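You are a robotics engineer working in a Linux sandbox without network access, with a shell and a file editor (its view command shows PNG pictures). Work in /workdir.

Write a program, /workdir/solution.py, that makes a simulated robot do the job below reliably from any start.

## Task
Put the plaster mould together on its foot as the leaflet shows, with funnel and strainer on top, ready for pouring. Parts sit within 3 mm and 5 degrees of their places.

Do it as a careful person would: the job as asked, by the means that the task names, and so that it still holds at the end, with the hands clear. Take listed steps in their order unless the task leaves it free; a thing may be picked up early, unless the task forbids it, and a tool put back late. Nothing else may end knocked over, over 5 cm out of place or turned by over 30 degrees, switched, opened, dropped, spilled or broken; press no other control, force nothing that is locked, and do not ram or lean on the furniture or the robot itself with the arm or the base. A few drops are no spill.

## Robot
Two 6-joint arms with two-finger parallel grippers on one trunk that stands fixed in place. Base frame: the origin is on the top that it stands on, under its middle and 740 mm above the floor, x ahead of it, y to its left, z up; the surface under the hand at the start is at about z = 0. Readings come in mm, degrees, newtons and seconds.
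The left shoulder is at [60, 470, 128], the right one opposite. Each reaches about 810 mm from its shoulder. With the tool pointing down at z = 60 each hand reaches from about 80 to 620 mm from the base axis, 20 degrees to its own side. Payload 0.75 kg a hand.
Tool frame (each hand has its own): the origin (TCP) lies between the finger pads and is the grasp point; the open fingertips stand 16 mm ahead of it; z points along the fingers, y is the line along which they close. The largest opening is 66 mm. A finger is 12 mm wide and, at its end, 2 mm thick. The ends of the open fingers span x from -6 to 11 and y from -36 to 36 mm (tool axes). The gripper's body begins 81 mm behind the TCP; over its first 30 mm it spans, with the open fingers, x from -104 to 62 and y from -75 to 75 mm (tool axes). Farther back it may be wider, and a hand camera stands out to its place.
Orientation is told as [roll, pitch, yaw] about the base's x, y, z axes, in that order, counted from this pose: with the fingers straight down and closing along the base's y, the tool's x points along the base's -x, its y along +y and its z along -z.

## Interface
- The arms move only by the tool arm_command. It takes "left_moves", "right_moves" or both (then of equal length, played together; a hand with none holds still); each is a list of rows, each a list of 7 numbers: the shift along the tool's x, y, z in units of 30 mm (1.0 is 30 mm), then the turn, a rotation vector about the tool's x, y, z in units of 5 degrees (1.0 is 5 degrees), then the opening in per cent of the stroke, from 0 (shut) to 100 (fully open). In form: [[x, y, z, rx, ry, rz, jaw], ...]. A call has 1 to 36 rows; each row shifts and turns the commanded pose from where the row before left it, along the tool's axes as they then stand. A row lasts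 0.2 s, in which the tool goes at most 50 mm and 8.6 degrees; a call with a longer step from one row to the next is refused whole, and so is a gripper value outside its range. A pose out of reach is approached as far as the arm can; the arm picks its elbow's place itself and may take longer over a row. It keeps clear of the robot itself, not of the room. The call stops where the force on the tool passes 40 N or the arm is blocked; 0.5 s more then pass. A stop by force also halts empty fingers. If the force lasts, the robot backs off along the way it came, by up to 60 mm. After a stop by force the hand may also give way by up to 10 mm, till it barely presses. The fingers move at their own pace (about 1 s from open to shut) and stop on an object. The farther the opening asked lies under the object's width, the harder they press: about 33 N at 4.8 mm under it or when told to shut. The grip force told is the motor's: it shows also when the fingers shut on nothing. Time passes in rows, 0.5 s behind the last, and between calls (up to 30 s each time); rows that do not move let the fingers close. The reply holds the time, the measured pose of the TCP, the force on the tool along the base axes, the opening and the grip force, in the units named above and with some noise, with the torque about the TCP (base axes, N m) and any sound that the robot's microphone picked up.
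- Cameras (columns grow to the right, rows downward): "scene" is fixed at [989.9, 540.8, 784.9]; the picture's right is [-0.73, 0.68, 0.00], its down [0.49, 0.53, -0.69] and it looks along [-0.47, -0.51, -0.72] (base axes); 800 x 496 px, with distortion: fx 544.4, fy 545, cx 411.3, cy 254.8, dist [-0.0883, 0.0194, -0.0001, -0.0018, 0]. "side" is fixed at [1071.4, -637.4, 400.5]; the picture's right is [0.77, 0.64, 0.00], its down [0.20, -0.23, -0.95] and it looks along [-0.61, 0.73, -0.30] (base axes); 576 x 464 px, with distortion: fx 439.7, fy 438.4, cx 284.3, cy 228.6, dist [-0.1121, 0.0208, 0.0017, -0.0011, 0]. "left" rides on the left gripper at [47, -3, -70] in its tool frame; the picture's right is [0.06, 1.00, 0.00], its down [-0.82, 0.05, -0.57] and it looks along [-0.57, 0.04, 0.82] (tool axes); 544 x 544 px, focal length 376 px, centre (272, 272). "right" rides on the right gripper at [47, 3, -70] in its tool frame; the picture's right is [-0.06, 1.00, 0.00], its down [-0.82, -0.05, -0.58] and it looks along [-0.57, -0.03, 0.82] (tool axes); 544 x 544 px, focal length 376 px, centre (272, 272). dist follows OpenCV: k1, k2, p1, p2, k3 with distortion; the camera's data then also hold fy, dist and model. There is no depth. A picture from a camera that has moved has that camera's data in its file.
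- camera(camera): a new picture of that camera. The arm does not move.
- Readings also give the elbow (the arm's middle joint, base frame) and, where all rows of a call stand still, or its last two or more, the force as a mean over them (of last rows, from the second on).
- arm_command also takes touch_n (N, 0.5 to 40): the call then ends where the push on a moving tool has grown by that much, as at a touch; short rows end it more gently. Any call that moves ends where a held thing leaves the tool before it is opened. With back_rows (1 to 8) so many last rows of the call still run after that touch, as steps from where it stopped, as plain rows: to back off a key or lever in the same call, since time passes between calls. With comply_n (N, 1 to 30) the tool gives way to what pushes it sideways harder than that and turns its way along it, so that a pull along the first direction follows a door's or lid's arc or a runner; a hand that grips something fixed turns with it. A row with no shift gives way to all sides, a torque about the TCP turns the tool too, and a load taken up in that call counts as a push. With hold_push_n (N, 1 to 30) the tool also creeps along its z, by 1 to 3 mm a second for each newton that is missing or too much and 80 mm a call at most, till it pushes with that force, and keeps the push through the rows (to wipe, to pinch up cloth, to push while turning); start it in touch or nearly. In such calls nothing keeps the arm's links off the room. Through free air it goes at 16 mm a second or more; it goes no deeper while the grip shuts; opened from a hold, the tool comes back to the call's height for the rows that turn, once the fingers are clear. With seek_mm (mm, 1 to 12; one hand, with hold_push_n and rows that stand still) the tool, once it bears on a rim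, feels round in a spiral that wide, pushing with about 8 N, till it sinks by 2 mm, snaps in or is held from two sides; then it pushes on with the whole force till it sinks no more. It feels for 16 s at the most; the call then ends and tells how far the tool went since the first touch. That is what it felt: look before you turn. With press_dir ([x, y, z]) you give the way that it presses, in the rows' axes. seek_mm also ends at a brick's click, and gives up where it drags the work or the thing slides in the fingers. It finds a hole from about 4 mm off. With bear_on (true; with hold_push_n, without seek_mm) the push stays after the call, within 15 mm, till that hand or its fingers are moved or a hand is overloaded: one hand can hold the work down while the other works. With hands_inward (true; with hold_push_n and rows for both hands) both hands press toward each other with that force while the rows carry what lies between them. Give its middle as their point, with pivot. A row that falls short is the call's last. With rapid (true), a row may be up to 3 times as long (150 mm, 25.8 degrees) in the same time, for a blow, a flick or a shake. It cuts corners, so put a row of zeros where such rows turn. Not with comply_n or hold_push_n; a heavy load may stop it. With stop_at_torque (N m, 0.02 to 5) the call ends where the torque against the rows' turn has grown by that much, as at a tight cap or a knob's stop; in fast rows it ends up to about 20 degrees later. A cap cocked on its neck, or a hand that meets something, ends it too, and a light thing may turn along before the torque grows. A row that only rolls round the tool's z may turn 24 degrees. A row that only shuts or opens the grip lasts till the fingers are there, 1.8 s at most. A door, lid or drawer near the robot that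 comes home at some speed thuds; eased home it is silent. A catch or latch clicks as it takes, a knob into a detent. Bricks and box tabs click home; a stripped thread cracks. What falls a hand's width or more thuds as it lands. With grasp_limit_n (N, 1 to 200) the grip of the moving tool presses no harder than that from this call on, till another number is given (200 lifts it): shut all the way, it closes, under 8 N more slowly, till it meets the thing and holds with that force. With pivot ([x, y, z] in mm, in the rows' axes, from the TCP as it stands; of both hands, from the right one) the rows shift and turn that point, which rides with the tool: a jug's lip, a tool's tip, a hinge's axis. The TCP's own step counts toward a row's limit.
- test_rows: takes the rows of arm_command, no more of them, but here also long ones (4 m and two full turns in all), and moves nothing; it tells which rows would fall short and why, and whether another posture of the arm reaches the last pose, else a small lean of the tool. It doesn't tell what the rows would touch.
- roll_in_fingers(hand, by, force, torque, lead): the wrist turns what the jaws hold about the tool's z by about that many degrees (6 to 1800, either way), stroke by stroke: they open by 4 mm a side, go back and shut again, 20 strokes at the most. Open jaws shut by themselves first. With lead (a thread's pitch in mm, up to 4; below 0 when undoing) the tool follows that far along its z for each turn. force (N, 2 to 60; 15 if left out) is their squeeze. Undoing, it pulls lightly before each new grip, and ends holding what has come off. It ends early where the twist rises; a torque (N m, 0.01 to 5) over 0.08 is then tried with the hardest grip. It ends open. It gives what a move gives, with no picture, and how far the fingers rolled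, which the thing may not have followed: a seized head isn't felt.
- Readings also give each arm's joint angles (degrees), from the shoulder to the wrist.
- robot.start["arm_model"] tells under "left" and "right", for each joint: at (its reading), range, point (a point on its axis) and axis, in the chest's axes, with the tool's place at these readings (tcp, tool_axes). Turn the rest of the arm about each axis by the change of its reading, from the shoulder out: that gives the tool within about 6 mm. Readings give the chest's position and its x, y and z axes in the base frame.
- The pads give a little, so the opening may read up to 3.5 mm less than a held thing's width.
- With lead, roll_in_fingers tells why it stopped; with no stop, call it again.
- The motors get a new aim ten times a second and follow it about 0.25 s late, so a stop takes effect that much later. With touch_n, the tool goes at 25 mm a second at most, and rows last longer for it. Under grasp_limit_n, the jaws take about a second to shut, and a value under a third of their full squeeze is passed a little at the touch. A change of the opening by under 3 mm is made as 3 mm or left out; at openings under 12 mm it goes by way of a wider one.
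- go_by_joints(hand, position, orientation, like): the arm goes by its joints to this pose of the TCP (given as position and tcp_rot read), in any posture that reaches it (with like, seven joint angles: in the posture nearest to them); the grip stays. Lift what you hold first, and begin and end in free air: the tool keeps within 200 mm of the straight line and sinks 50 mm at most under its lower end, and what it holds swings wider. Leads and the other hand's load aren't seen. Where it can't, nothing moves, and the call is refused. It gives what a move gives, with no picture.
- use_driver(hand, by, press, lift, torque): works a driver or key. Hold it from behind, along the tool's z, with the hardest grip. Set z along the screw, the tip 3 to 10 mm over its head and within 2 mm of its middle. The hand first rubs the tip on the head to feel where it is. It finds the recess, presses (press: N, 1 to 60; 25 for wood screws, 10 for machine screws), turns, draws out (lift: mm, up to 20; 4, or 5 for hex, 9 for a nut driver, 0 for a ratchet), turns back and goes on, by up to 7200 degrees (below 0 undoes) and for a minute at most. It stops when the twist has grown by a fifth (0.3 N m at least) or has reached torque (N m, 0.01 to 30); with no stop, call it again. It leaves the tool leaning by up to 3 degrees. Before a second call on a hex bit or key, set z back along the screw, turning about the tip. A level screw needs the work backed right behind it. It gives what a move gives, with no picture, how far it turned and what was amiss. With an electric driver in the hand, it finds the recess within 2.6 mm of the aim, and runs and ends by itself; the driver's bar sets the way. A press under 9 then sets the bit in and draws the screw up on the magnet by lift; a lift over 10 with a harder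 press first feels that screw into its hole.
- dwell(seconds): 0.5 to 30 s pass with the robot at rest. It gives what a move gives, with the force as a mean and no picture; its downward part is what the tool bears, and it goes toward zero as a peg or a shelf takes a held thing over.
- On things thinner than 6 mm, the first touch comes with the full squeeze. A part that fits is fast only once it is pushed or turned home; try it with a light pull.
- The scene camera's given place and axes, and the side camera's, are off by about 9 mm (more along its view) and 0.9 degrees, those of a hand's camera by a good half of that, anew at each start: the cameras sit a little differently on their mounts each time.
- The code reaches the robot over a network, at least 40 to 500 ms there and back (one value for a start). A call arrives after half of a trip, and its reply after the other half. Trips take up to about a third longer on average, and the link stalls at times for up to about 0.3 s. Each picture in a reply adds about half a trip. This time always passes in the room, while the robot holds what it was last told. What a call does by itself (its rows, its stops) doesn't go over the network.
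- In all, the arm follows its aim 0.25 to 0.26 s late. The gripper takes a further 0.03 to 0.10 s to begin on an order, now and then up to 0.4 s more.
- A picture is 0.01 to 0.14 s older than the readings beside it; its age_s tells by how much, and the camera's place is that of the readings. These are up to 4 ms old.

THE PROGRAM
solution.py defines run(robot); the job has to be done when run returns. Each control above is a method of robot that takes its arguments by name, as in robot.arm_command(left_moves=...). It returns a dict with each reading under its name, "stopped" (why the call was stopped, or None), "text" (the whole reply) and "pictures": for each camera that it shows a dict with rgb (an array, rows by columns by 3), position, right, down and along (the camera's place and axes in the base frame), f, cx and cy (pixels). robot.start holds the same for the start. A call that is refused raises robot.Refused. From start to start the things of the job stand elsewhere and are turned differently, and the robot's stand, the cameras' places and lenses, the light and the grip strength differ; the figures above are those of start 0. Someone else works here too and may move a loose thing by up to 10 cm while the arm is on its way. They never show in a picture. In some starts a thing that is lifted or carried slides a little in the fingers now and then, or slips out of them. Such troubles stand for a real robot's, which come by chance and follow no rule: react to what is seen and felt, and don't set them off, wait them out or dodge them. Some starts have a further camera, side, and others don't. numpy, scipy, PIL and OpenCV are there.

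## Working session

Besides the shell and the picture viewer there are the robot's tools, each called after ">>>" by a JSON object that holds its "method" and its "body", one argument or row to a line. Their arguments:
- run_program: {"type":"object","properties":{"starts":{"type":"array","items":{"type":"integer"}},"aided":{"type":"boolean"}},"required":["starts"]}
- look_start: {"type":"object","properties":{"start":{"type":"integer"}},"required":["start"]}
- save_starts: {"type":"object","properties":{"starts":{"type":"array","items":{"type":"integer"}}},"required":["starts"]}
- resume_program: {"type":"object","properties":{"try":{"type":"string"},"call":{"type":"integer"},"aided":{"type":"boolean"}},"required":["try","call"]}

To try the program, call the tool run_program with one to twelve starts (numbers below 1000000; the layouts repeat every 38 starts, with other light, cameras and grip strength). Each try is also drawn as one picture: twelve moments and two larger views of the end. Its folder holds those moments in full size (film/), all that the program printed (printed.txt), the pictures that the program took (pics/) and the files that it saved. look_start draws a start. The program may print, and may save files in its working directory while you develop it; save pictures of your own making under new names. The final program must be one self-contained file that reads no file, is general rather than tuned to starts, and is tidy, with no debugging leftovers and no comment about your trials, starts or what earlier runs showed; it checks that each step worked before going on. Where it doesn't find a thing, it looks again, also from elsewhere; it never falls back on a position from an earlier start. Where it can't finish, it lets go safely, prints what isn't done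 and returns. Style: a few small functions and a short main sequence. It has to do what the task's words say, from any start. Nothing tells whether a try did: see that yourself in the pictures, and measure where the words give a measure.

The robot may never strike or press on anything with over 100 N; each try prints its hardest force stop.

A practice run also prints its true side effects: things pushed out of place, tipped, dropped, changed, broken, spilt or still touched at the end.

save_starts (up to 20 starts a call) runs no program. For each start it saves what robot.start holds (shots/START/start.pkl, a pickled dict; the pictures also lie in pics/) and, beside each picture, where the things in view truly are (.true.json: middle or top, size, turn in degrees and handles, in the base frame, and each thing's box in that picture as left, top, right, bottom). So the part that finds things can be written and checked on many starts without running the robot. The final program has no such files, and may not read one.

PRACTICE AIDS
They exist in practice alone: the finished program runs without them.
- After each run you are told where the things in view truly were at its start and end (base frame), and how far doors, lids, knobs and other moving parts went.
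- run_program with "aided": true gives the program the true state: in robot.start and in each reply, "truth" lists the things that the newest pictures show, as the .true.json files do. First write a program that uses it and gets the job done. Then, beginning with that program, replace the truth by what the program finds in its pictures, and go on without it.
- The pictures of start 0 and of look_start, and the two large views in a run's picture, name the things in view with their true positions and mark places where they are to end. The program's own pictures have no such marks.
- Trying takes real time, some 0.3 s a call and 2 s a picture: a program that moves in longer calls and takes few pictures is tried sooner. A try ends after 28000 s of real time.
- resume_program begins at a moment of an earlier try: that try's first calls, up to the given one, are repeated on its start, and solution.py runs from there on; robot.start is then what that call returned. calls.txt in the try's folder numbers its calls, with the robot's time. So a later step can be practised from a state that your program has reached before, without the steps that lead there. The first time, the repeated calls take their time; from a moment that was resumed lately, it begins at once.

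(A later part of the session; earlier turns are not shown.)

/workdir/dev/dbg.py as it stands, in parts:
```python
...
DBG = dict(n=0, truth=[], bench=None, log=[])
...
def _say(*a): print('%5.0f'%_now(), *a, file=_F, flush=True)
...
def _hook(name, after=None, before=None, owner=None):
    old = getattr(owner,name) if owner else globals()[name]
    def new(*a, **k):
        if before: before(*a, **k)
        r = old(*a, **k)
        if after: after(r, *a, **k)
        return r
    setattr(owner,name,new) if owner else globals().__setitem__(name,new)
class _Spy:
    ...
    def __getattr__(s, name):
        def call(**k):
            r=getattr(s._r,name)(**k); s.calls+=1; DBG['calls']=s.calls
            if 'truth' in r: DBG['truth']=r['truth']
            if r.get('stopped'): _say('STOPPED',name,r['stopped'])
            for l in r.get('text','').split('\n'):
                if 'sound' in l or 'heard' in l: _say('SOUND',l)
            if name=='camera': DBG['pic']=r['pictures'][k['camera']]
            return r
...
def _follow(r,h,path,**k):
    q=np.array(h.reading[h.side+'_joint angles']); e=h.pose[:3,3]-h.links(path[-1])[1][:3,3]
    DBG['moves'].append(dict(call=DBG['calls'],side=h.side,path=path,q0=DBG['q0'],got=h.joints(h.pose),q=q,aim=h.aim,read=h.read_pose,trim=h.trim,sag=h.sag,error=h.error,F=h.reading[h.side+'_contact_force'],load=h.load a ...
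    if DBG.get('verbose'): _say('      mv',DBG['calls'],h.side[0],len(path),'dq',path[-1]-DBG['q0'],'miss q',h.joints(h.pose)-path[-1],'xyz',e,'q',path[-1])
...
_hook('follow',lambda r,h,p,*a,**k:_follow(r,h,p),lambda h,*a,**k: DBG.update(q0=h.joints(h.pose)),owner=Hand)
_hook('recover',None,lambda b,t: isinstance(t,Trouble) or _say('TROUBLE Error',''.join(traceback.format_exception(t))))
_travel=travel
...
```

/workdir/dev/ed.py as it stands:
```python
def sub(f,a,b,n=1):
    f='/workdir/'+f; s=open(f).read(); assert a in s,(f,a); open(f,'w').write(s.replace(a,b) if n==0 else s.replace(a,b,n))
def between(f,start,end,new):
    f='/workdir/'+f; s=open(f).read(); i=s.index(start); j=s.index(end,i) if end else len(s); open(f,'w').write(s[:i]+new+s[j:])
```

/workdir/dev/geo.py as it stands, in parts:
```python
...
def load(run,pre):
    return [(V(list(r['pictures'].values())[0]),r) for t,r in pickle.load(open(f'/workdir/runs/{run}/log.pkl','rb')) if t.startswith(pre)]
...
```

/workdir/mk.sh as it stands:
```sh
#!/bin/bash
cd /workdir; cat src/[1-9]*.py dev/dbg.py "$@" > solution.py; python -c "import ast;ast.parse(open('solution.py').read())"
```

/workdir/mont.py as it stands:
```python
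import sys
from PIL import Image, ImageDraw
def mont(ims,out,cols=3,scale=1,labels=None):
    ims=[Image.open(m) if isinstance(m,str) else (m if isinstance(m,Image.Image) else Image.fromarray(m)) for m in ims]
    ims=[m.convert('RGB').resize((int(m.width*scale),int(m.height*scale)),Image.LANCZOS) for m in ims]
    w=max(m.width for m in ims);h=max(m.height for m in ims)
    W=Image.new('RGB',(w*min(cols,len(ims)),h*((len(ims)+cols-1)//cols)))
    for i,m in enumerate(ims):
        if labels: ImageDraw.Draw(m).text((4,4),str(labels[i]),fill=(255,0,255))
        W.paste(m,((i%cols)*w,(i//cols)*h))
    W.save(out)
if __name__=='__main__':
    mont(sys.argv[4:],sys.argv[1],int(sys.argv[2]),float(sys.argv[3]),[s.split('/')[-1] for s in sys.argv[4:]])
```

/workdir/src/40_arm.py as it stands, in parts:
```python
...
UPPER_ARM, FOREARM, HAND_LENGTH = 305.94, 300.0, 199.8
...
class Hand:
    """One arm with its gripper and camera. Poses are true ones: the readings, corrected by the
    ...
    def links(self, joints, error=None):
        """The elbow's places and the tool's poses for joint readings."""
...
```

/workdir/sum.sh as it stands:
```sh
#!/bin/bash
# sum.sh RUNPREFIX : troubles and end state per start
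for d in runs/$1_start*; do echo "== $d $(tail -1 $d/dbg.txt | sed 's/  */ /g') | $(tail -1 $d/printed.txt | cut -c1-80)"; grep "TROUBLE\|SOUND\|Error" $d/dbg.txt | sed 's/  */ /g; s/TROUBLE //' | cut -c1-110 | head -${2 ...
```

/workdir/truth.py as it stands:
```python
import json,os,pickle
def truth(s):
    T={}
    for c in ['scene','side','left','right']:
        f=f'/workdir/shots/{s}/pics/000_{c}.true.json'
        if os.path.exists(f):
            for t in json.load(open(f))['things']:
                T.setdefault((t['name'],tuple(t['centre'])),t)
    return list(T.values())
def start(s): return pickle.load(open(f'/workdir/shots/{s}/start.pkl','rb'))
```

>>> {"method": "run_program", "body": {
  "starts": [441,444,452,26],
  "aided": true
}}

```text
start 441: the program ran to its end; ended at 540 s after 257 calls; force stops 0; side effects: none; picture: runs/043_start441/film.png
truly, at the start (base frame, mm): mould foot middle [470.0, -10.0, 15.0], turned 90.0 degrees; mould wall middle [548.0, -410.0, 55.0], turned -137.0 degrees; mould wall middle [497.0, -249.0, 55.0], turned -170.0 degrees; mould wall middle [394.0, -347.0, 55.0], turned 50.0 degrees; mould hoop middle [635.0, 313.0, 19.0], turned 4.0 degrees; pouring collar middle [510.0, 350.0, 25.0], turned 90.0 degrees; slip funnel middle [460.0, 225.0, 42.0], turned 180.0 degrees; slip strainer middle [336.0, 377.0, 21.0], turned -158.0 degrees; mould leaflet middle [184.0, -5.0, 133.0], turned 91.0 degrees; mould fittings board middle [495.0, 280.0, 5.0], turned 90.0 degrees; mould wall board middle [495.0, -300.0, 5.0], turned 90.0 degrees
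truly, at the end (base frame, mm): mould foot middle [470.0, -10.0, 15.0], turned 90.0 degrees; mould wall middle [499.0, -8.0, 65.0], turned -61.0 degrees; mould wall middle [456.0, 14.0, 65.0], turned 60.0 degrees; mould wall middle [458.0, -35.0, 65.0], turned 180.0 degrees; mould hoop middle [470.0, -10.0, 95.0], turned -91.0 degrees; pouring collar middle [470.0, -10.0, 119.0], turned 90.0 degrees; slip funnel middle [471.0, -10.0, 146.0], turned 89.0 degrees; slip strainer middle [470.0, 16.0, 178.0], turned 89.0 degrees; mould fittings board middle [495.0, 280.0, 5.0], turned 90.0 degrees; mould wall board middle [495.0, -300.0, 5.0], turned 90.0 degrees
Trouble: the left arm falls short
Trouble: no clear way for the left arm
The mould is ready for pouring.

start 444: the program ran to its end; ended at 814 s after 324 calls; force stops 0; side effects: none; picture: runs/043_start444/film.png
truly, at the start (base frame, mm): mould foot middle [470.0, 90.0, 15.0], turned 90.0 degrees; mould wall middle [569.0, -300.0, 55.0], turned -94.0 degrees; mould wall middle [497.0, -149.0, 55.0], turned -170.0 degrees; mould wall middle [394.0, -247.0, 55.0], turned 50.0 degrees; mould hoop middle [590.0, 345.0, 19.0], turned 100.0 degrees; pouring collar middle [510.0, 450.0, 25.0], turned 90.0 degrees; slip funnel middle [460.0, 325.0, 42.0], turned 180.0 degrees; slip strainer middle [301.0, 432.0, 13.0], turned -86.0 degrees; mould leaflet middle [160.0, 112.0, 133.0], turned 89.0 degrees; mould wall board middle [495.0, -200.0, 5.0], turned 90.0 degrees; mould fittings board middle [495.0, 380.0, 5.0], turned 90.0 degrees
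truly, at the end (base frame, mm): mould foot middle [470.0, 90.0, 15.0], turned 90.0 degrees; mould wall middle [499.0, 90.0, 65.0], turned -61.0 degrees; mould wall middle [455.0, 114.0, 65.0], turned 59.0 degrees; mould wall middle [457.0, 64.0, 65.0], turned 179.0 degrees; mould hoop middle [470.0, 90.0, 95.0], turned 88.0 degrees; pouring collar middle [471.0, 90.0, 119.0], turned 105.0 degrees; slip funnel middle [470.0, 90.0, 146.0], turned 12.0 degrees; slip strainer middle [470.0, 115.0, 178.0], turned 88.0 degrees; mould fittings board middle [495.0, 380.0, 5.0], turned 90.0 degrees; mould wall board middle [495.0, -200.0, 5.0], turned 90.0 degrees; mould leaflet middle [160.0, 112.0, 133.0], turned 89.0 degrees
The mould is ready for pouring.

start 452: the program ran to its end; ended at 875 s after 318 calls; force stops 0; side effects: none; picture: runs/043_start452/film.png
truly, at the start (base frame, mm): mould foot middle [470.0, 40.0, 15.0], turned 90.0 degrees; mould wall middle [544.0, -427.0, 20.0], turned -31.0 degrees; mould wall middle [497.0, -199.0, 55.0], turned -170.0 degrees; mould wall middle [394.0, -297.0, 55.0], turned 50.0 degrees; mould hoop middle [590.0, 295.0, 19.0], turned 100.0 degrees; pouring collar middle [510.0, 400.0, 25.0], turned 90.0 degrees; slip funnel middle [460.0, 275.0, 42.0], turned -180.0 degrees; slip strainer middle [369.0, 452.0, 21.0], turned 48.0 degrees; mould leaflet middle [190.0, 40.0, 133.0], turned 90.0 degrees; mould wall board middle [495.0, -250.0, 5.0], turned 90.0 degrees; mould fittings board middle [495.0, 330.0, 5.0], turned 90.0 degrees
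truly, at the end (base frame, mm): mould foot middle [470.0, 40.0, 15.0], turned 90.0 degrees; mould wall middle [499.0, 42.0, 65.0], turned -61.0 degrees; mould wall middle [455.0, 64.0, 65.0], turned 60.0 degrees; mould wall middle [457.0, 14.0, 65.0], turned 178.0 degrees; mould hoop middle [470.0, 40.0, 95.0], turned 89.0 degrees; pouring collar middle [470.0, 40.0, 119.0], turned 91.0 degrees; slip funnel middle [470.0, 40.0, 146.0], turned 59.0 degrees; slip strainer middle [471.0, 66.0, 178.0], turned 90.0 degrees; mould fittings board middle [495.0, 330.0, 5.0], turned 90.0 degrees; mould wall board middle [495.0, -250.0, 5.0], turned 90.0 degrees
Trouble: the wall is not where it was
The mould is ready for pouring.

start 26: the program ran to its end; ended at 872 s after 339 calls; force stops 0; side effects: none; picture: runs/043_start26/film.png
truly, at the start (base frame, mm): mould foot middle [470.0, 90.0, 15.0], turned 90.0 degrees; mould wall middle [569.0, -300.0, 55.0], turned -94.0 degrees; mould wall middle [497.0, -149.0, 55.0], turned -170.0 degrees; mould wall middle [394.0, -247.0, 55.0], turned 50.0 degrees; mould hoop middle [590.0, 345.0, 19.0], turned 100.0 degrees; pouring collar middle [510.0, 450.0, 25.0], turned 90.0 degrees; slip funnel middle [460.0, 325.0, 42.0], turned 180.0 degrees; slip strainer middle [301.0, 432.0, 13.0], turned -86.0 degrees; mould leaflet middle [160.0, 112.0, 133.0], turned 89.0 degrees; mould wall board middle [495.0, -200.0, 5.0], turned 90.0 degrees; mould fittings board middle [495.0, 380.0, 5.0], turned 90.0 degrees
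truly, at the end (base frame, mm): mould foot middle [470.0, 90.0, 15.0], turned 90.0 degrees; mould wall middle [499.0, 91.0, 65.0], turned -61.0 degrees; mould wall middle [455.0, 114.0, 65.0], turned 59.0 degrees; mould wall middle [457.0, 64.0, 65.0], turned 179.0 degrees; mould hoop middle [470.0, 90.0, 95.0], turned 89.0 degrees; pouring collar middle [471.0, 90.0, 119.0], turned 104.0 degrees; slip funnel middle [470.0, 89.0, 146.0], turned 26.0 degrees; slip strainer middle [471.0, 116.0, 178.0], turned 90.0 degrees; mould fittings board middle [495.0, 380.0, 5.0], turned 90.0 degrees; mould wall board middle [495.0, -200.0, 5.0], turned 90.0 degrees; mould leaflet middle [160.0, 112.0, 133.0], turned 89.0 degrees
Trouble: the funnel cannot be brought over its seat
The mould is ready for pouring.
```

```bash
cd /workdir && ./sum.sh 043 && grep -n "TROUBLE" -B6 -A8 runs/043_start441/dbg.txt | sed 's/  */ /g' | cut -c1-170 | head -50; cat dev/mv2.py
```

```text
== runs/043_start26  872 END cpu 91 views 117 | The mould is ready for pouring.
 673 the funnel cannot be brought over its seat call 250
== runs/043_start441  540 END cpu 70 views 95 | The mould is ready for pouring.
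 438 the left arm falls short call 213
 470 no clear way for the left arm call 229
== runs/043_start444  814 END cpu 97 views 121 | The mould is ready for pouring.
== runs/043_start452  875 END cpu 104 views 111 | The mould is ready for pouring.
 164 the wall is not where it was call 43
151- 421 built wall [ 0.5 0. 20. ] yaw -119.9 tilt 0.0 0.81 60 est-true [-0.1 -0.2 -0.1] yaw 0.1 truetilt 0 
152- 421 built wall [ 0.7 0.1 19.9] yaw -0.1 tilt 0.0 0.78 175 est-true [-0.2 -0.2 -0.1] yaw 0.9 truetilt 0 
153- 421 built hoop [ 0.1 -0.5 85.9] yaw -90.1 tilt 0.1 0.67 377 est-true [ 0.1 -0.5 -0.2] yaw 0.9 truetilt 0 
154- 421 built collar [ -0. -0.3 103.4] yaw 0.0 tilt 0.0 0.64 109 est-true [-0. -0.3 -0.4] yaw 0.0 truetilt 0 
155- 421 built funnel [ 1. 0. 113.7] yaw 90.0 tilt 0.2 0.84 449 est-true [-0.1 -0.1 -0.4] yaw 0.0 truetilt 0 
156- 421 PLAN strainer seat left cost 2.06 grip az 0 lean 36 goal [470.8 -15.5 167. ] yaw 90.0 tilt 0.0 call 210
157: 438 TROUBLE the left arm falls short call 213
158- 439 jaw left 66 -> 65.7
159- 441 jaw right 18 -> 18.0
160- 444 jaw right 32 -> 31.8
161- 446 PLAN strainer seat left cost 2.43 grip az 0 lean 36 goal [470.8 -15.5 167. ] yaw 90.0 tilt 0.0 call 217
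162- 452 sight 82 strainer 0.77 moved [-0.2 0.8 2.6 0.2 -1.4 -1.3] est-true [-5.7 -3. -1.2] yaw 1.5 truetilt 0
163- 456 sight 83 strainer 0.75 moved [ 0.1 0.2 -0. 0.6 -0.4 -0.2] est-true [-5.6 -2.8 -1.2] yaw 1.3 truetilt 0
164- 458 sight 84 strainer 0.71 moved [-0.1 -0.3 0.1 -0.3 0.2 0.1] est-true [-5.7 -3.2 -1.2] yaw 1.4 truetilt 0
165- 461 jaw left 0 -> 12.0
166- 463 sight 85 strainer 0.77 moved [ 0.3 -0.2 0.3 -0.2 0.1 0. ] est-true [-6.2 -2.5 -1.2] yaw 1.4 truetilt 1
167- 463 PLAN strainer seat left cost 0.04 grip az 0 lean 36 goal [470.8 -15.5 167. ] yaw 90.0 tilt 0.0 call 228
168: 470 TROUBLE no clear way for the left arm call 229
169- 474 jaw left 0 -> 12.0
170- 475 sight 86 strainer 0.78 moved [-0.2 -0.3 -0.1 -0.2 0.1 0.2] est-true [-6. -2.8 -0.8] yaw 0.9 truetilt 2
171- 477 jaw right 66 -> 66.0
172- 477 PLAN strainer seat left cost 0.05 grip az 0 lean 36 goal [470.8 -15.5 167. ] yaw 90.0 tilt 0.0 call 233
173- 502 locate 87 right [ 1.4 -0.1 0.2 -2.8 1.4 -2.3 7.3 -5.8 -1.8] [0.69, 0.6, 0.76, 0.7, 0.76, 0.61, 0.7]
174- 502 sight 88 strainer 0.84 moved [ 0.6 -0.5 0.1 0.6 0. -0.5] est-true [-1. -0.3 -0.8] yaw 0.4 truetilt 2
175- 502 both [0.69, 0.7, 0.78, 0.73, 0.8, 0.63, 0.78, 0.81] 478 est-true [-1. -0.2 -0.9] yaw 0.3 truetilt 2
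176- 502 at [ -2.5 -6. 195.2] yaw 89.3 tilt 1.7 w 12.0 trim [ 0. -0.7 1. -0.4 -0.3 0.1]
from lib import *
M=pickle.load(open(f'../runs/{sys.argv[1]}/moves.pkl','rb'));a,b=map(int,sys.argv[2:4])
class R: pass
r=R(); r.start=start(0); H={s:Hand(r,s) for s in('left','right')}
np.set_printoptions(precision=1)
for m in M:
    if a<=m['call']<=b:
        h=H[m['side']]; P=[h.links(q,m['error'])[1][:3,3] for q in (m['q0'],m['path'][-1],m['got'])]
        print(m['call'],m['side'][0],len(m['path']),'dq',m['path'][-1]-m['q0'],'missq',m['got']-m['path'][-1],'want',P[1]-P[0],'miss',P[2]-P[1],'F',np.round(m['F']))
```

```bash
cd /workdir/dev && cat > t70.py <<'E'
from lib import *
M=pickle.load(open(f'../runs/{sys.argv[1]}/moves.pkl','rb'));a,b=map(int,sys.argv[2:4])
class R: pass
r=R(); r.start=start(0); H={s:Hand(r,s) for s in('left','right')}
np.set_printoptions(precision=0)
prev=None
for m in M:
    if a<=m['call']<=b:
        h=H[m['side']]; P=[h.links(q,m['error'])[1] for q in (m['q0'],m['path'][-1],m['got'])]
        print(m['call'],m['side'][0],len(m['path']),'q0',m['q0'],'end',m['path'][-1],'got',m['got'],'q',m['q'].round(),'tcp',P[1][:3,3],'wrist',P[1][:3,3]-HAND_LENGTH*P[1][:3,2],'miss',(P[2]-P[1])[:3,3],'F',np.round(m['F']))
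E
python t70.py 043_start441 205 236; sed -n 205,232p ../runs/043_start441/calls.txt | tr '\n' ';'; python - <<'E'
import sys; sys.path.insert(0,'/workdir')
from truth import start
s=start(0); import pprint; pprint.pprint(s['arm_model']['left'],width=160)
E
ls ../runs/043_start441/*.pkl; cat t62.py
```

```text
205 r 12 q0 [  47.   35.   44.   -5.   76. -160.] end [  47.   34.   51.   -5.   70. -159.] got [  47.   34.   51.   -5.   70. -159.] q [  47.   34.    0.   51.   -5.   70. -159.] tcp [484. -51. 182.] wrist [414. -90. 365.] miss [1. 0. 1.] F [14. 15.  5.]
208 r 8 q0 [  47.   34.   51.   -5.   70. -159.] end [  47.   30.   50.   -5.   76. -159.] got [  47.   30.   50.   -5.   76. -159.] q [  47.   31.    0.   50.   -5.   76. -159.] tcp [469. -60. 224.] wrist [397. -99. 407.] miss [-0. -1. -2.] F [ 2.  1. -6.]
217 r 8 q0 [  47.   30.   49.   -5.   76. -159.] end [  48.   28.   45.   -5.   82. -159.] got [  48.   28.   45.   -5.   82. -159.] q [  48.   28.    0.   45.   -5.   82. -159.] tcp [451. -71. 271.] wrist [ 378. -111.  452.] miss [-1.  1.  1.] F [ 0.  1. -6.]
218 l 28 q0 [-22. -14. 135.  13.  80.  51.] end [-54. -15. 147.  44.  54.  65.] got [-54. -15. 146.  44.  54.  66.] q [ 54. -15.   0. 146. -44.  54. -66.] tcp [269. 339.  70.] wrist [164. 290. 233.] miss [ 4. -1.  2.] F [-4.  5. -2.]
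220 l 4 q0 [-54. -15. 146.  44.  54.  66.] end [-52. -13. 149.  49.  49.  62.] got [-51. -13. 149.  49.  49.  62.] q [ 51. -13.   0. 148. -50.  49. -62.] tcp [278. 345.  56.] wrist [168. 299. 216.] miss [ 2. -0.  2.] F [-1. -2.  5.]
221 l 3 q0 [-51. -13. 149.  49.  49.  62.] end [-52. -13. 149.  49.  49.  62.] got [-52. -14. 149.  50.  49.  61.] q [ 52. -14.   0. 149. -50.  49. -61.] tcp [278. 345.  56.] wrist [168. 299. 216.] miss [ 2. -1.  5.] F [ 4. -6. -2.]
222 l 3 q0 [-52. -14. 149.  50.  49.  61.] end [-52. -13. 149.  49.  49.  62.] got [-52. -13. 149.  50.  49.  61.] q [ 52. -12.   0. 149. -50.  49. -61.] tcp [278. 345.  56.] wrist [168. 299. 216.] miss [ 0.  1. -2.] F [ 0. -1.  4.]
224 l 5 q0 [-52. -13. 149.  50.  49.  61.] end [-48.  -7. 150.  57.  44.  56.] got [-48.  -7. 150.  57.  44.  56.] q [ 48.  -7.   0. 150. -57.  44. -56.] tcp [292. 352.  35.] wrist [181. 304. 194.] miss [ 1. -0. -0.] F [ 0. -1.  5.]
227 l 5 q0 [-48.  -7. 150.  57.  44.  56.] end [-48. -12. 148.  51.  48.  65.] got [-48. -13. 148.  50.  48.  65.] q [ 48. -13.   0. 148. -50.  48. -65.] tcp [292. 352.  60.] wrist [182. 303. 219.] miss [-1. -1.  2.] F [ 1. -0. -8.]
229 r 20 q0 [  48.   28.   45.   -5.   82. -159.] end [  24.  -22.  100.  -15.   65. -153.] got [  24.  -24.  100.  -14.   65. -154.] q [  24.  -23.    0.  100.  -14.   65. -154.] tcp [ 406. -376.  334.] wrist [ 279. -374.  488.] miss [-4. -3.  7.] F [6. 3. 7.]
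231 l 5 q0 [-48. -13. 148.  50.  48.  65.] end [-48. -18. 145.  46.  52.  72.] got [-48. -18. 146.  46.  52.  71.] q [ 48. -18.   0. 146. -46.  52. -71.] tcp [293. 351.  88.] wrist [181. 303. 247.] miss [0. 1. 0.] F [ 2.  0. -8.]
236 l 81 q0 [-48. -18. 146.  46.  52.  71.] end [ -34.   34.   47.  -33.   80. -128.] got [ -35.   35.   46.  -32.   81. -129.] q [ 34.  35.   0.  46.  32.  81. 129.] tcp [471.  52. 231.] wrist [470. 171. 391.] miss [-2. -6. -9.] F [-15.  10.  -7.]
205 416.2 s arm_command;206 416.2 s camera;207 418.9 s arm_command;208 421.0 s arm_command;209 421.1 s camera;210 421.5 s camera;211 431.1 s arm_command;212 435.5 s arm_command;213 437.5 s arm_command;214 439.4 s arm_command;215 441.4 s arm_command;216 443.6 s arm_command;217 445.8 s arm_command;218 452.0 s arm_command;219 452.1 s camera;220 453.9 s arm_command;221 455.1 s arm_command;222 456.5 s arm_command;223 456.5 s camera;224 458.3 s arm_command;225 458.4 s camera;226 461.0 s arm_command;227 462.6 s arm_command;228 462.6 s camera;229 469.6 s arm_command;230 473.6 s arm_command;231 475.2 s arm_command;232 475.2 s camera;{'at': [48.98, -3.03, 0.0, 76.67, 0.01, 107.08, 48.8],
 'axis': [[0.0, 0.0, -1.0],
          [0.7544, 0.6564, 0.0],
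          [0.0, 0.0, 0.0],
          [0.7544, 0.6564, 0.0],
          [-0.6298, 0.7239, -0.2817],
          [0.7545, 0.6563, -0.0001],
          [0.0083, -0.0094, 0.9999]],
 'point': [[60.0, 470.0, -48.0],
           [60.0, 470.0, 0.0],
           [60.0, 470.0, 0.0],
           [88.6, 437.1, 302.8],
           [214.6, 292.3, 359.1],
           [277.5, 219.9, 387.3],
           [276.7, 220.9, 282.5]],
 'range': [[-175.0, 175.0], [-104.0, 70.0], [0.0, 0.0], [2.0, 178.0], [-175.0, 175.0], [-105.0, 126.0], [-175.0, 175.0]],
 'slides': [False, False, False, False, False, False, False],
 'tcp': [276.0, 221.8, 187.5],
 'tool_axes': [[-1.0, 0.0023, 0.0076], [0.0024, 1.0, 0.0094], [-0.0075, 0.0094, -0.9999]]}
../runs/043_start441/blocked229.pkl
../runs/043_start441/log.pkl
../runs/043_start441/moves.pkl
from lib import *
def blocked(f):
    D=pickle.load(open(f,'rb'))
    class Rb: pass
    rb=Rb(); rb.start=start(int(f.split('start')[1].split('/')[0])%38); b=Bench(rb); b.votes=D['votes']
    b.things=[Thing(SHAPES[t[0]],t[1]) for t in D['things']]; b.built=[t for t,x in zip(b.things,D['things']) if x[2]]
    for k,(h,x) in enumerate(zip(b.hands,D['hands'])):
        h.reading=x['reading']; h.error,h.mount,h.grasp=x['error'],x['mount'],x['grasp']
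        for t,y in zip(b.things,D['things']):
            if y[3][k]: h.load=t
    return b,b.hands[D['side']=='right'],D['goals']
if __name__=='__main__':
    b,h,goals=blocked(sys.argv[1])
    print('leaflet',b.leaflet[:3,3],bearing(b.leaflet[:,0]),len(goals),'goals')
    for x in b.hands: print(x.side,x.posture,x.pose[:3,3],x.pose[:3,2])
    ob=b.obstacles(h); ap=arm_points(h.other,h.other.pose)
    for g in goals:
        e=h.joints(g); w=[way_clearance(h,c,ob) for c in ways(b,h,e)]
        print((g@h.mount)[:3,3].round(),e.round(),'vs arm %.0f'%clearance(h,e[None],h.width,ap)[0],'all %.0f'%clearance(h,e[None],h.width,ob)[0],'best way %.0f'%max(w))
    # how many viewpoints are reachable at all
    thing=Thing(WALL,b.foot.pose@shift(z=20)@turn('z',120)@shift(0.8,0,18))
    centre=(thing.pivot+[*b.foot.pivot[:2],thing.pivot[2]/2])/2
    eyes=[apply(shift(*centre)@turn('z',az)@turn('y',-rise),(d,0,0)) for az in range(0,360,15) for rise,d in ((22,215),(35,215),(48,230),(30,270))]
    poses=np.array([[looking(h,eye,centre,roll) for roll in range(0,360,45)] for eye in eyes]); J=h.joints(poses)
    ok=joint_margin(J)>3; print('reachable rows',ok.any(1).sum())
    for row in np.flatnonzero(ok.any(1)):
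        c=[clearance(h,J[row][ok[row]],66,o).max() for o in (b.obstacles(None,[h.other.load]),ap)]
        print(row//4*15,row%4,np.round(eyes[row]),ok[row].sum(),np.round(c))
```

```bash
cd /workdir && python - <<'E'
import sys; sys.path.insert(0,'dev')
from ed import *
sub('dev/dbg.py',"            if name=='camera': DBG['pic']","            if name=='arm_command': DBG['texts']=DBG.get('texts',[])[-3:]+[r.get('text','')]\n            if name=='camera': DBG['pic']")
sub('dev/dbg.py',"_hook('recover',","""_fol=Hand.follow
def _follow2(h,path,*a,**k):
    try: return _fol(h,path,*a,**k)
    except Trouble as t:
        _follow(None,h,path)
        if 'falls short' in str(t): _say('TEXTS',*[x[:420].replace('\\n',' | ')+'\\n' for x in DBG['texts']])
        raise
Hand.follow=_follow2
_hook('recover',""")
E
./mk.sh
```

```text
(no output)
```

>>> {"method": "run_program", "body": {
  "starts": [441,23],
  "aided": true
}}

```text
start 441: the program ran to its end; ended at 482 s after 224 calls; force stops 0; side effects: none; picture: runs/044_start441/film.png
truly, at the start (base frame, mm): mould foot middle [470.0, -10.0, 15.0], turned 90.0 degrees; mould wall middle [548.0, -410.0, 55.0], turned -137.0 degrees; mould wall middle [497.0, -249.0, 55.0], turned -170.0 degrees; mould wall middle [394.0, -347.0, 55.0], turned 50.0 degrees; mould hoop middle [635.0, 313.0, 19.0], turned 4.0 degrees; pouring collar middle [510.0, 350.0, 25.0], turned 90.0 degrees; slip funnel middle [460.0, 225.0, 42.0], turned 180.0 degrees; slip strainer middle [336.0, 377.0, 21.0], turned -158.0 degrees; mould leaflet middle [184.0, -5.0, 133.0], turned 91.0 degrees; mould fittings board middle [495.0, 280.0, 5.0], turned 90.0 degrees; mould wall board middle [495.0, -300.0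, 5.0], turned 90.0 degrees
truly, at the end (base frame, mm): mould foot middle [470.0, -10.0, 15.0], turned 90.0 degrees; mould wall middle [499.0, -8.0, 65.0], turned -60.0 degrees; mould wall middle [455.0, 15.0, 65.0], turned 60.0 degrees; mould wall middle [458.0, -35.0, 65.0], turned 180.0 degrees; mould hoop middle [470.0, -9.0, 95.0], turned -90.0 degrees; pouring collar middle [470.0, -9.0, 119.0], turned 90.0 degrees; slip funnel middle [469.0, -9.0, 146.0], turned 90.0 degrees; slip strainer middle [471.0, 16.0, 178.0], turned 89.0 degrees; mould fittings board middle [495.0, 280.0, 5.0], turned 90.0 degrees; mould wall board middle [495.0, -300.0, 5.0], turned 90.0 degrees
The mould is ready for pouring.

start 23: the program ran to its end; ended at 1136 s after 532 calls; force stops 0; side effects: none; picture: runs/044_start23/film.png
truly, at the start (base frame, mm): mould foot middle [470.0, -10.0, 15.0], turned 90.0 degrees; mould wall middle [548.0, -410.0, 55.0], turned -137.0 degrees; mould wall middle [497.0, -249.0, 55.0], turned -170.0 degrees; mould wall middle [394.0, -347.0, 55.0], turned 50.0 degrees; mould hoop middle [635.0, 313.0, 19.0], turned 4.0 degrees; pouring collar middle [510.0, 350.0, 25.0], turned 90.0 degrees; slip funnel middle [460.0, 225.0, 42.0], turned 180.0 degrees; slip strainer middle [336.0, 377.0, 21.0], turned -158.0 degrees; mould leaflet middle [184.0, -5.0, 133.0], turned 91.0 degrees; mould fittings board middle [495.0, 280.0, 5.0], turned 90.0 degrees; mould wall board middle [495.0, -300.0, 5.0], turned 90.0 degrees
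truly, at the end (base frame, mm): mould foot middle [470.0, -10.0, 15.0], turned 90.0 degrees; mould wall middle [500.0, -8.0, 65.0], turned -60.0 degrees; mould wall middle [455.0, 14.0, 65.0], turned 61.0 degrees; mould wall middle [458.0, -35.0, 65.0], turned 180.0 degrees; mould hoop middle [471.0, -10.0, 95.0], turned -90.0 degrees; pouring collar middle [471.0, -11.0, 119.0], turned 90.0 degrees; slip funnel middle [470.0, -11.0, 146.0], turned 92.0 degrees; slip strainer middle [470.0, 15.0, 178.0], turned 90.0 degrees; mould fittings board middle [495.0, 280.0, 5.0], turned 90.0 degrees; mould wall board middle [495.0, -300.0, 5.0], turned 90.0 degrees
Trouble: the strainer cannot be brought over its seat
Trouble: the strainer cannot be brought over its seat
Trouble: the strainer cannot be brought over its seat
Trouble: the strainer cannot be brought over its seat
Trouble: the strainer is not in the fingers
Trouble: the strainer is not in the fingers
Trouble: the strainer is not where it was
Trouble: the strainer is not in the fingers
Trouble: the strainer is not in the fingers
Trouble: the strainer is not in the fingers
Trouble: the left arm falls short
The mould is ready for pouring.
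```

```bash
cd /workdir && ./sum.sh 044 14 && grep -A5 "TEXTS" runs/044_start23/dbg.txt | cut -c1-460; n=$(grep -n "PLAN strainer" runs/044_start23/dbg.txt | head -1 | cut -d: -f1); sed -n "$n,\$p" runs/044_start23/dbg.txt | grep -v "both\|built\|jaw right" | sed 's/  */ /g; s/\[ /[/g' | cut -c1-140 | head -90
```

```text
== runs/044_start23  1136 END cpu 142 views 196 | The mould is ready for pouring.
 550 the strainer cannot be brought over its seat call 250
 600 the strainer cannot be brought over its seat call 287
 650 the strainer cannot be brought over its seat call 324
 701 the strainer cannot be brought over its seat call 361
 760 the strainer is not in the fingers call 389
 810 the strainer is not in the fingers call 409
 857 the strainer is not where it was call 424
 916 the strainer is not in the fingers call 445
 966 the strainer is not in the fingers call 465
 1018 the strainer is not in the fingers call 486
 1034 the left arm falls short call 491
== runs/044_start441  482 END cpu 56 views 89 | The mould is ready for pouring.
 1034 TEXTS time: 1022.1 | left_position: [637.5, 206.9, 40.8] | left_tcp_rot: [-9.0, -45.3, -75.8] | left_contact_force: [17.7, -2.8, -2.5] | left_mean force: [17.65, -3.17, -3.36] | left_ft_torque: [0.05, 0.19, -0.2] | left_width: 14.0 | left_grip_force: 0.1 | left_joint angles: [11.8, 60.0, 0.0, 39.0, 46.6, 74.2, -78.5] | left_elbow: [343.0, 411.0, 226.9] | right_position: [400.6, -375.3, 349.8] | right_tcp_rot: [-3.9, 40.6, 178.6] | right_contact_f
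 time: 1024.4 | left_position: [642.0, 257.9, 71.5] | left_tcp_rot: [-9.1, -45.4, -73.9] | left_contact_force: [24.3, -2.7, -3.4] | left_ft_torque: [-0.12, -0.16, 0.23] | left_width: 14.0 | left_grip_force: 0.1 | left_joint angles: [6.8, 55.2, 0.0, 42.6, 46.6, 77.2, -79.7] | left_elbow: [338.0, 437.3, 251.0] | right_position: [400.7, -375.5, 349.8] | right_tcp_rot: [-3.9, 40.6, 178.5] | right_contact_force: [1.5, 0.9, 0.3] | right_ft_torque:
 time: 1026.5 | left_position: [641.8, 258.0, 71.9] | left_tcp_rot: [-9.1, -45.4, -73.9] | left_contact_force: [22.7, -2.7, -3.8] | left_mean force: [23.3, -3.19, -3.0] | left_ft_torque: [-0.13, -0.15, 0.22] | left_width: 14.0 | left_grip_force: 0.2 | left_joint angles: [6.8, 55.1, 0.0, 42.7, 46.6, 77.3, -79.7] | left_elbow: [338.0, 437.3, 251.0] | right_position: [400.7, -375.6, 349.8] | right_tcp_rot: [-3.9, 40.6, 178.5] | right_contact_fo
 time: 1033.9 | left_position: [581.9, 190.4, 325.8] | left_tcp_rot: [6.1, 41.6, 174.8] | left_contact_force: [8.0, -3.5, 1.4] | left_ft_torque: [-0.17, -0.07, -0.08] | left_width: 65.8 | left_grip_force: 0.1 | left_joint angles: [32.2, 24.9, 0.0, 45.8, -12.7, 69.1, -155.2] | left_elbow: [213.0, 374.1, 374.9] | right_position: [400.6, -375.8, 350.0] | right_tcp_rot: [-3.9, 40.7, 178.5] | right_contact_force: [0.7, 1.2, -0.5] | right_ft_torqu

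 1036  jaw left 66 -> 65.8
 440 PLAN strainer seat left cost 1.90 grip az 0 lean 36 goal [466.8 -17.5 167. ] yaw 90.0 tilt 0.0 call 193
 459 sight 75 strainer 0.78 moved [4. 6.9 1.5 2.2 -0.2 -2. ] est-true [1.7 0.1 -1. ] yaw -0.1 truetilt 0
 464 sight 76 strainer 0.80 moved [-0.4 0. -0. -0.1 -0.1 -0. ] est-true [1.3 0.1 -1.1] yaw -0.1 truetilt 0
 469 sight 77 strainer 0.77 moved [-0.2 -0.1 0.5 -0.1 0.3 -0.1] est-true [1.1 0.1 -0.6] yaw -0.3 truetilt 0
 474 sight 78 strainer 0.76 moved [-0.2 -0.1 -0.4 -0.1 0.1 -0. ] est-true [0.9 -0. -1. ] yaw -0.3 truetilt 0
 480 jaw left 0 -> 11.8
 482 sight 79 strainer 0.80 moved [-0.7 3.7 1.3 0.2 -0.8 1.2] est-true [0.5 0.2 -1.2] yaw -0.5 truetilt 1
 482 PLAN strainer seat left cost 0.02 grip az 0 lean 36 goal [466.8 -17.5 167. ] yaw 90.0 tilt 0.0 call 214
 514 locate 80 right [0.8 0.1 -0.2 -3. 1.7 -2.4 0.4 -3.2 -2.7] [0.73, 0.82, 0.8, 0.81, 0.66, 0.59, 0.82]
 514 sight 81 strainer 0.79 moved [-1. 1.7 -2.9 0.6 0.4 0.3] est-true [0.1 0.4 -0.3] yaw 0.5 truetilt 0
 514 at [24.1 20.2 200.5] yaw 92.2 tilt 0.2 w 11.8 trim [-0.7 0.7 1.3 1.6 0.1 0.9]
 520 sight 83 strainer 0.81 moved [0.1 0.3 2.1 0.1 -0.3 0.2] est-true [-0.4 0.2 -0. ] yaw 0.5 truetilt 0
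 520 at [21.5 18.9 185.8] yaw 92.1 tilt 0.2 w 11.8 trim [-1.2 0.4 1.6 1.5 -0.2 0.9]
 525 sight 85 strainer 0.81 moved [0.2 0.1 -0.4 0.1 -0. 0.3] est-true [-0.5 0. -0.7] yaw -0.2 truetilt 0
 525 at [19.6 17.8 183.2] yaw 92.5 tilt 0.2 w 11.8 trim [-1.2 0.3 1.4 1.5 -0.1 0.8]
 530 sight 87 strainer 0.80 moved [0.5 0.9 -0.5 0.2 -0.1 0.5] est-true [-0.6 0.4 -0.2] yaw -0.0 truetilt 0
 530 at [20.6 19.1 185.6] yaw 92.6 tilt 0.1 w 11.8 trim [-1.2 0.3 1.2 1.7 -0.1 0.7]
 535 sight 89 strainer 0.81 moved [-0.4 -0.2 -0.1 0.1 -0. 0.1] est-true [0.3 0.1 -0.2] yaw 0.5 truetilt 0
 535 at [20.3 18.8 186.6] yaw 92.3 tilt 0.1 w 11.8 trim [-1.2 0.4 1.4 1.7 -0.2 0.6]
 540 sight 91 strainer 0.81 moved [-0. 0.3 -0.1 0.1 -0. 0.2] est-true [-0.2 0.3 -0.6] yaw -0.3 truetilt 0
 540 at [18.8 17.1 184.2] yaw 92.5 tilt 0.1 w 11.8 trim [-1.2 0.4 1.3 1.6 -0. 0.7]
 546 sight 93 strainer 0.82 moved [0.2 0.4 -0.1 0.1 -0.1 0.2] est-true [-0.4 -0.1 -0.1] yaw 0.5 truetilt 0
 546 at [18.5 18.6 183.6] yaw 92.3 tilt 0.2 w 11.8 trim [-1.2 0.4 0.9 1.6 0. 0.7]
 550 sight 95 strainer 0.80 moved [0. 0.3 -0.6 0.1 -0. 0.1] est-true [-0.6 -0.1 0.1] yaw -0.2 truetilt 0
 550 at [21.5 18.6 188. ] yaw 92.6 tilt 0.2 w 11.8 trim [-1.2 0.5 1. 1.6 0. 0.7]
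 550 TROUBLE the strainer cannot be brought over its seat call 250
 554 jaw left 0 -> 11.8
 556 sight 97 strainer 0.82 moved [0.3 -1.2 0.6 -0.1 0. -0.2] est-true [1. -1.5 0.3] yaw -0.0 truetilt 0
 559 PLAN strainer seat left cost 0.00 grip az 0 lean 36 goal [466.8 -17.5 167. ] yaw 90.0 tilt 0.0 call 254
 563 locate 98 right [0.8 0.1 -0.2 -3. 1.8 -2.3 -0. -2.2 -2.4] [0.73, 0.56, 0.87, 0.85, 0.74, 0.71, 0.8]
 563 sight 99 strainer 0.84 moved [-0.7 2.4 -0.2 0.4 0. -0.1] est-true [-0.2 1. -0.5] yaw -0.7 truetilt 0
 563 at [18.9 19.7 205.2] yaw 92.5 tilt 0.2 w 11.8 trim [-0.7 0.5 1. 1.6 0.1 0.7]
 569 sight 101 strainer 0.82 moved [0.5 -0.4 -0.6 0.1 0.1 -0. ] est-true [-0.1 0.3 -0. ] yaw -0.7 truetilt 1
 569 at [20.7 17.3 180.3] yaw 92.3 tilt 0.7 w 11.8 trim [-1.2 0.4 1.2 1.5 -0. 0.8]
 574 sight 103 strainer 0.83 moved [-0.6 -0.7 0.1 0.1 0. 0.7] est-true [-0.9 0.5 -0.2] yaw 0.3 truetilt 0
 574 at [20.6 18.3 186.7] yaw 92.5 tilt 0.2 w 11.8 trim [-1.2 0.5 1.1 1.6 0.1 0.6]
 579 sight 105 strainer 0.83 moved [0.4 1. -0.1 0.1 0. 0.6] est-true [-0.6 -0.1 -0. ] yaw 0.1 truetilt 0
 579 at [19.6 19.7 185.7] yaw 92.7 tilt 0.2 w 11.8 trim [-1.2 0.5 1. 1.5 0.1 0.6]
 584 sight 107 strainer 0.80 moved [-0.6 -0.3 -0.4 0.1 0. -0.2] est-true [-0.7 0.4 0.3] yaw -0.7 truetilt 0
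 584 at [21.3 17.3 185.8] yaw 92.2 tilt 0.3 w 11.8 trim [-1.2 0.3 1.2 1.6 -0.1 0.6]
 589 sight 109 strainer 0.83 moved [0.6 0.5 0.3 0.1 -0.1 0.4] est-true [-0.2 0.4 -0.1] yaw -0.0 truetilt 0
 589 at [20.1 18.3 187.7] yaw 92.7 tilt 0.2 w 11.8 trim [-1.2 0.3 1.4 1.5 -0.2 0.8]
 594 sight 111 strainer 0.83 moved [-0.1 0.3 -0.2 0.1 0. 0.4] est-true [-0.3 0.5 -0.6] yaw -0.3 truetilt 0
 594 at [18.9 17.3 184.1] yaw 92.4 tilt 0.1 w 11.8 trim [-1.2 0.3 1.1 1.5 -0. 0.7]
 600 sight 113 strainer 0.83 moved [-0.7 0. -0.3 0.1 -0. 0.4] est-true [-0.8 0. -0.3] yaw -0.1 truetilt 0
 600 at [20.5 18.9 185.4] yaw 92.2 tilt 0.2 w 11.8 trim [-1.2 0.3 1.1 1.6 0.1 0.6]
 600 TROUBLE the strainer cannot be brought over its seat call 287
 603 jaw left 0 -> 11.8
 605 sight 115 strainer 0.81 moved [0.9 -1.2 0.6 -0.4 -0.1 0.1] est-true [0.4 -1.1 0.5] yaw -0.3 truetilt 0
 608 PLAN strainer seat left cost 0.00 grip az 0 lean 36 goal [466.8 -17.5 167. ] yaw 90.0 tilt 0.0 call 291
 612 locate 116 right [0.7 0.1 -0.2 -2.9 1.7 -2.5 -0. -2.3 -2.1] [0.7, 0.73, 0.73, 0.83, 0.7, 0.62, 0.86]
 612 sight 117 strainer 0.84 moved [-1.2 2.2 -0.4 0.5 -0.2 1.3] est-true [-0.6 0.6 0. ] yaw 0.9 truetilt 0
 612 at [19.9 20.2 205.9] yaw 93.1 tilt 0.3 w 11.8 trim [-0.7 0.5 0.9 1.6 0.3 0.6]
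 619 sight 119 strainer 0.84 moved [0.4 -0. -0.7 0.1 -0. 0.4] est-true [-0. 0.4 0.2] yaw 0.9 truetilt 0
 619 at [19.2 19. 186. ] yaw 92.3 tilt 0.1 w 11.8 trim [-1.2 0.6 0.8 1.6 0.2 0.5]
 624 sight 121 strainer 0.84 moved [-0.1 0.4 -0.2 0.1 -0.1 0.5] est-true [-0.3 0.1 -0.1] yaw 1.0 truetilt 0
 624 at [19.8 17.8 184.7] yaw 92.5 tilt 0.2 w 11.8 trim [-1.2 0.7 0.7 1.6 0.2 0.6]
 630 sight 123 strainer 0.84 moved [-0.1 0. 0.1 0.2 -0. 0.4] est-true [0.1 0. -0.3] yaw 0.9 truetilt 0
 630 at [19.2 17.7 184.5] yaw 92.4 tilt 0.3 w 11.8 trim [-1.2 0.6 0.8 1.6 0.1 0.8]
 635 sight 125 strainer 0.83 moved [0.2 0.5 -0.4 0.2 0. 0.5] est-true [-0.6 0.2 -0.7] yaw 0.8 truetilt 0
 635 at [19.5 16.9 186.2] yaw 92.4 tilt 0.1 w 11.8 trim [-1.2 0.6 0.6 1.6 0.2 0.6]
 640 sight 127 strainer 0.84 moved [-0.2 0.3 -0.5 0.2 -0.1 0.5] est-true [0.1 0.5 -0.6] yaw 0.1 truetilt 0
 640 at [21.4 18.2 187.2] yaw 92.6 tilt 0.3 w 11.8 trim [-1.2 0.7 0.6 1.6 0.3 0.5]
 645 sight 129 strainer 0.83 moved [0.1 0.2 -0.1 0.1 -0.1 0.5] est-true [0. 0.1 0.1] yaw 0.1 truetilt 0
 645 at [21.2 17.8 183.8] yaw 92.6 tilt 0.2 w 11.8 trim [-1.2 0.6 0.8 1.5 0.2 0.6]
 650 sight 131 strainer 0.84 moved [-0.4 0.4 -0.1 0.2 -0.1 0.5] est-true [-0.3 -0. -0.2] yaw 0.3 truetilt 0
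 650 at [19.8 18.7 185.6] yaw 92.7 tilt 0.3 w 11.8 trim [-1.2 0.5 0.7 1.7 0.2 0.7]
 650 TROUBLE the strainer cannot be brought over its seat call 324
 654 jaw left 0 -> 11.8
 656 sight 133 strainer 0.82 moved [0.9 -0.9 0.6 -0.2 0.1 -0.3] est-true [0.3 -1.6 0.3] yaw -0.1 truetilt 1
 658 PLAN strainer seat left cost 0.00 grip az 0 lean 36 goal [466.8 -17.5 167. ] yaw 90.0 tilt 0.0 call 328
 664 locate 134 right [0.7 0.1 -0.1 -2.9 1.6 -2.5 -0.1 -2.5 -2.2] [0.75, 0.0, 0.83, 0.9, 0.71, 0.69, 0.74]
 664 sight 135 strainer 0.82 moved [-1.2 2.1 -0.5 0.4 0.1 0.6] est-true [-1. 0.8 -1. ] yaw 0.2 truetilt 0
 664 at [20.5 20.5 205.9] yaw 93.2 tilt 0.2 w 11.8 trim [-0.7 0.4 1.1 1.6 -0.1 0.8]
 670 sight 137 strainer 0.79 moved [0.4 -0.3 -0.4 0.1 0.1 0.3] est-true [-0.3 0.1 -0.2] yaw 0.7 truetilt 0
 670 at [21. 18. 184.3] yaw 92.1 tilt 0.2 w 11.8 trim [-1.2 0.6 0.7 1.6 0.2 0.8]
 675 sight 139 strainer 0.79 moved [-0.5 -0.1 -0.3 0.2 0. 0.5] est-true [-0.8 0.2 0.2] yaw 0.8 truetilt 0
 675 at [20.5 19.1 187.9] yaw 92.2 tilt 0.1 w 11.8 trim [-1.2 0.6 0.9 1.6 0.1 0.6]
 680 sight 141 strainer 0.78 moved [-0.3 0.3 -0.4 0.1 0.1 0.6] est-true [-0.6 0.5 -0.6] yaw 0.1 truetilt 0
 680 at [20.8 18.4 183.1] yaw 92.6 tilt 0.1 w 11.8 trim [-1.2 0.6 0.8 1.7 0.3 0.6]
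 685 sight 143 strainer 0.80 moved [-0.1 -0.1 0. 0.1 -0.1 0.4] est-true [-0.2 0.6 0. ] yaw -0.3 truetilt 0
 685 at [21. 17.5 185.6] yaw 92.3 tilt 0.2 w 11.8 trim [-1.2 0.4 1.1 1.6 -0. 0.6]
 690 sight 145 strainer 0.80 moved [-0.3 0.2 0.2 0.1 0. 0.5] est-true [-0.1 0.7 0.1] yaw 0.1 truetilt 0
 690 at [20.3 19.6 186.7] yaw 92.6 tilt 0.1 w 11.8 trim [-1.2 0.4 1. 1.6 -0. 0.6]
 695 sight 147 strainer 0.78 moved [-0.2 0.1 -0.1 0.2 0.1 0.6] est-true [-0.9 0.7 0.1] yaw 0.3 truetilt 0
 695 at [21.6 19.5 185.8] yaw 92.5 tilt 0.1 w 11.8 trim [-1.2 0.4 1.1 1.7 -0. 0.7]
 701 sight 149 strainer 0.80 moved [-0.4 0. -0.1 -0. -0.2 0.3] est-true [0. 0.3 -0.6] yaw -0.2 truetilt 0
 701 at [19.3 18.2 186.2] yaw 92.5 tilt 0.1 w 11.8 trim [-1.2 0.4 1. 1.7 -0.1 0.7]
 701 TROUBLE the strainer cannot be brought over its seat call 361
 704 jaw left 0 -> 11.8
```

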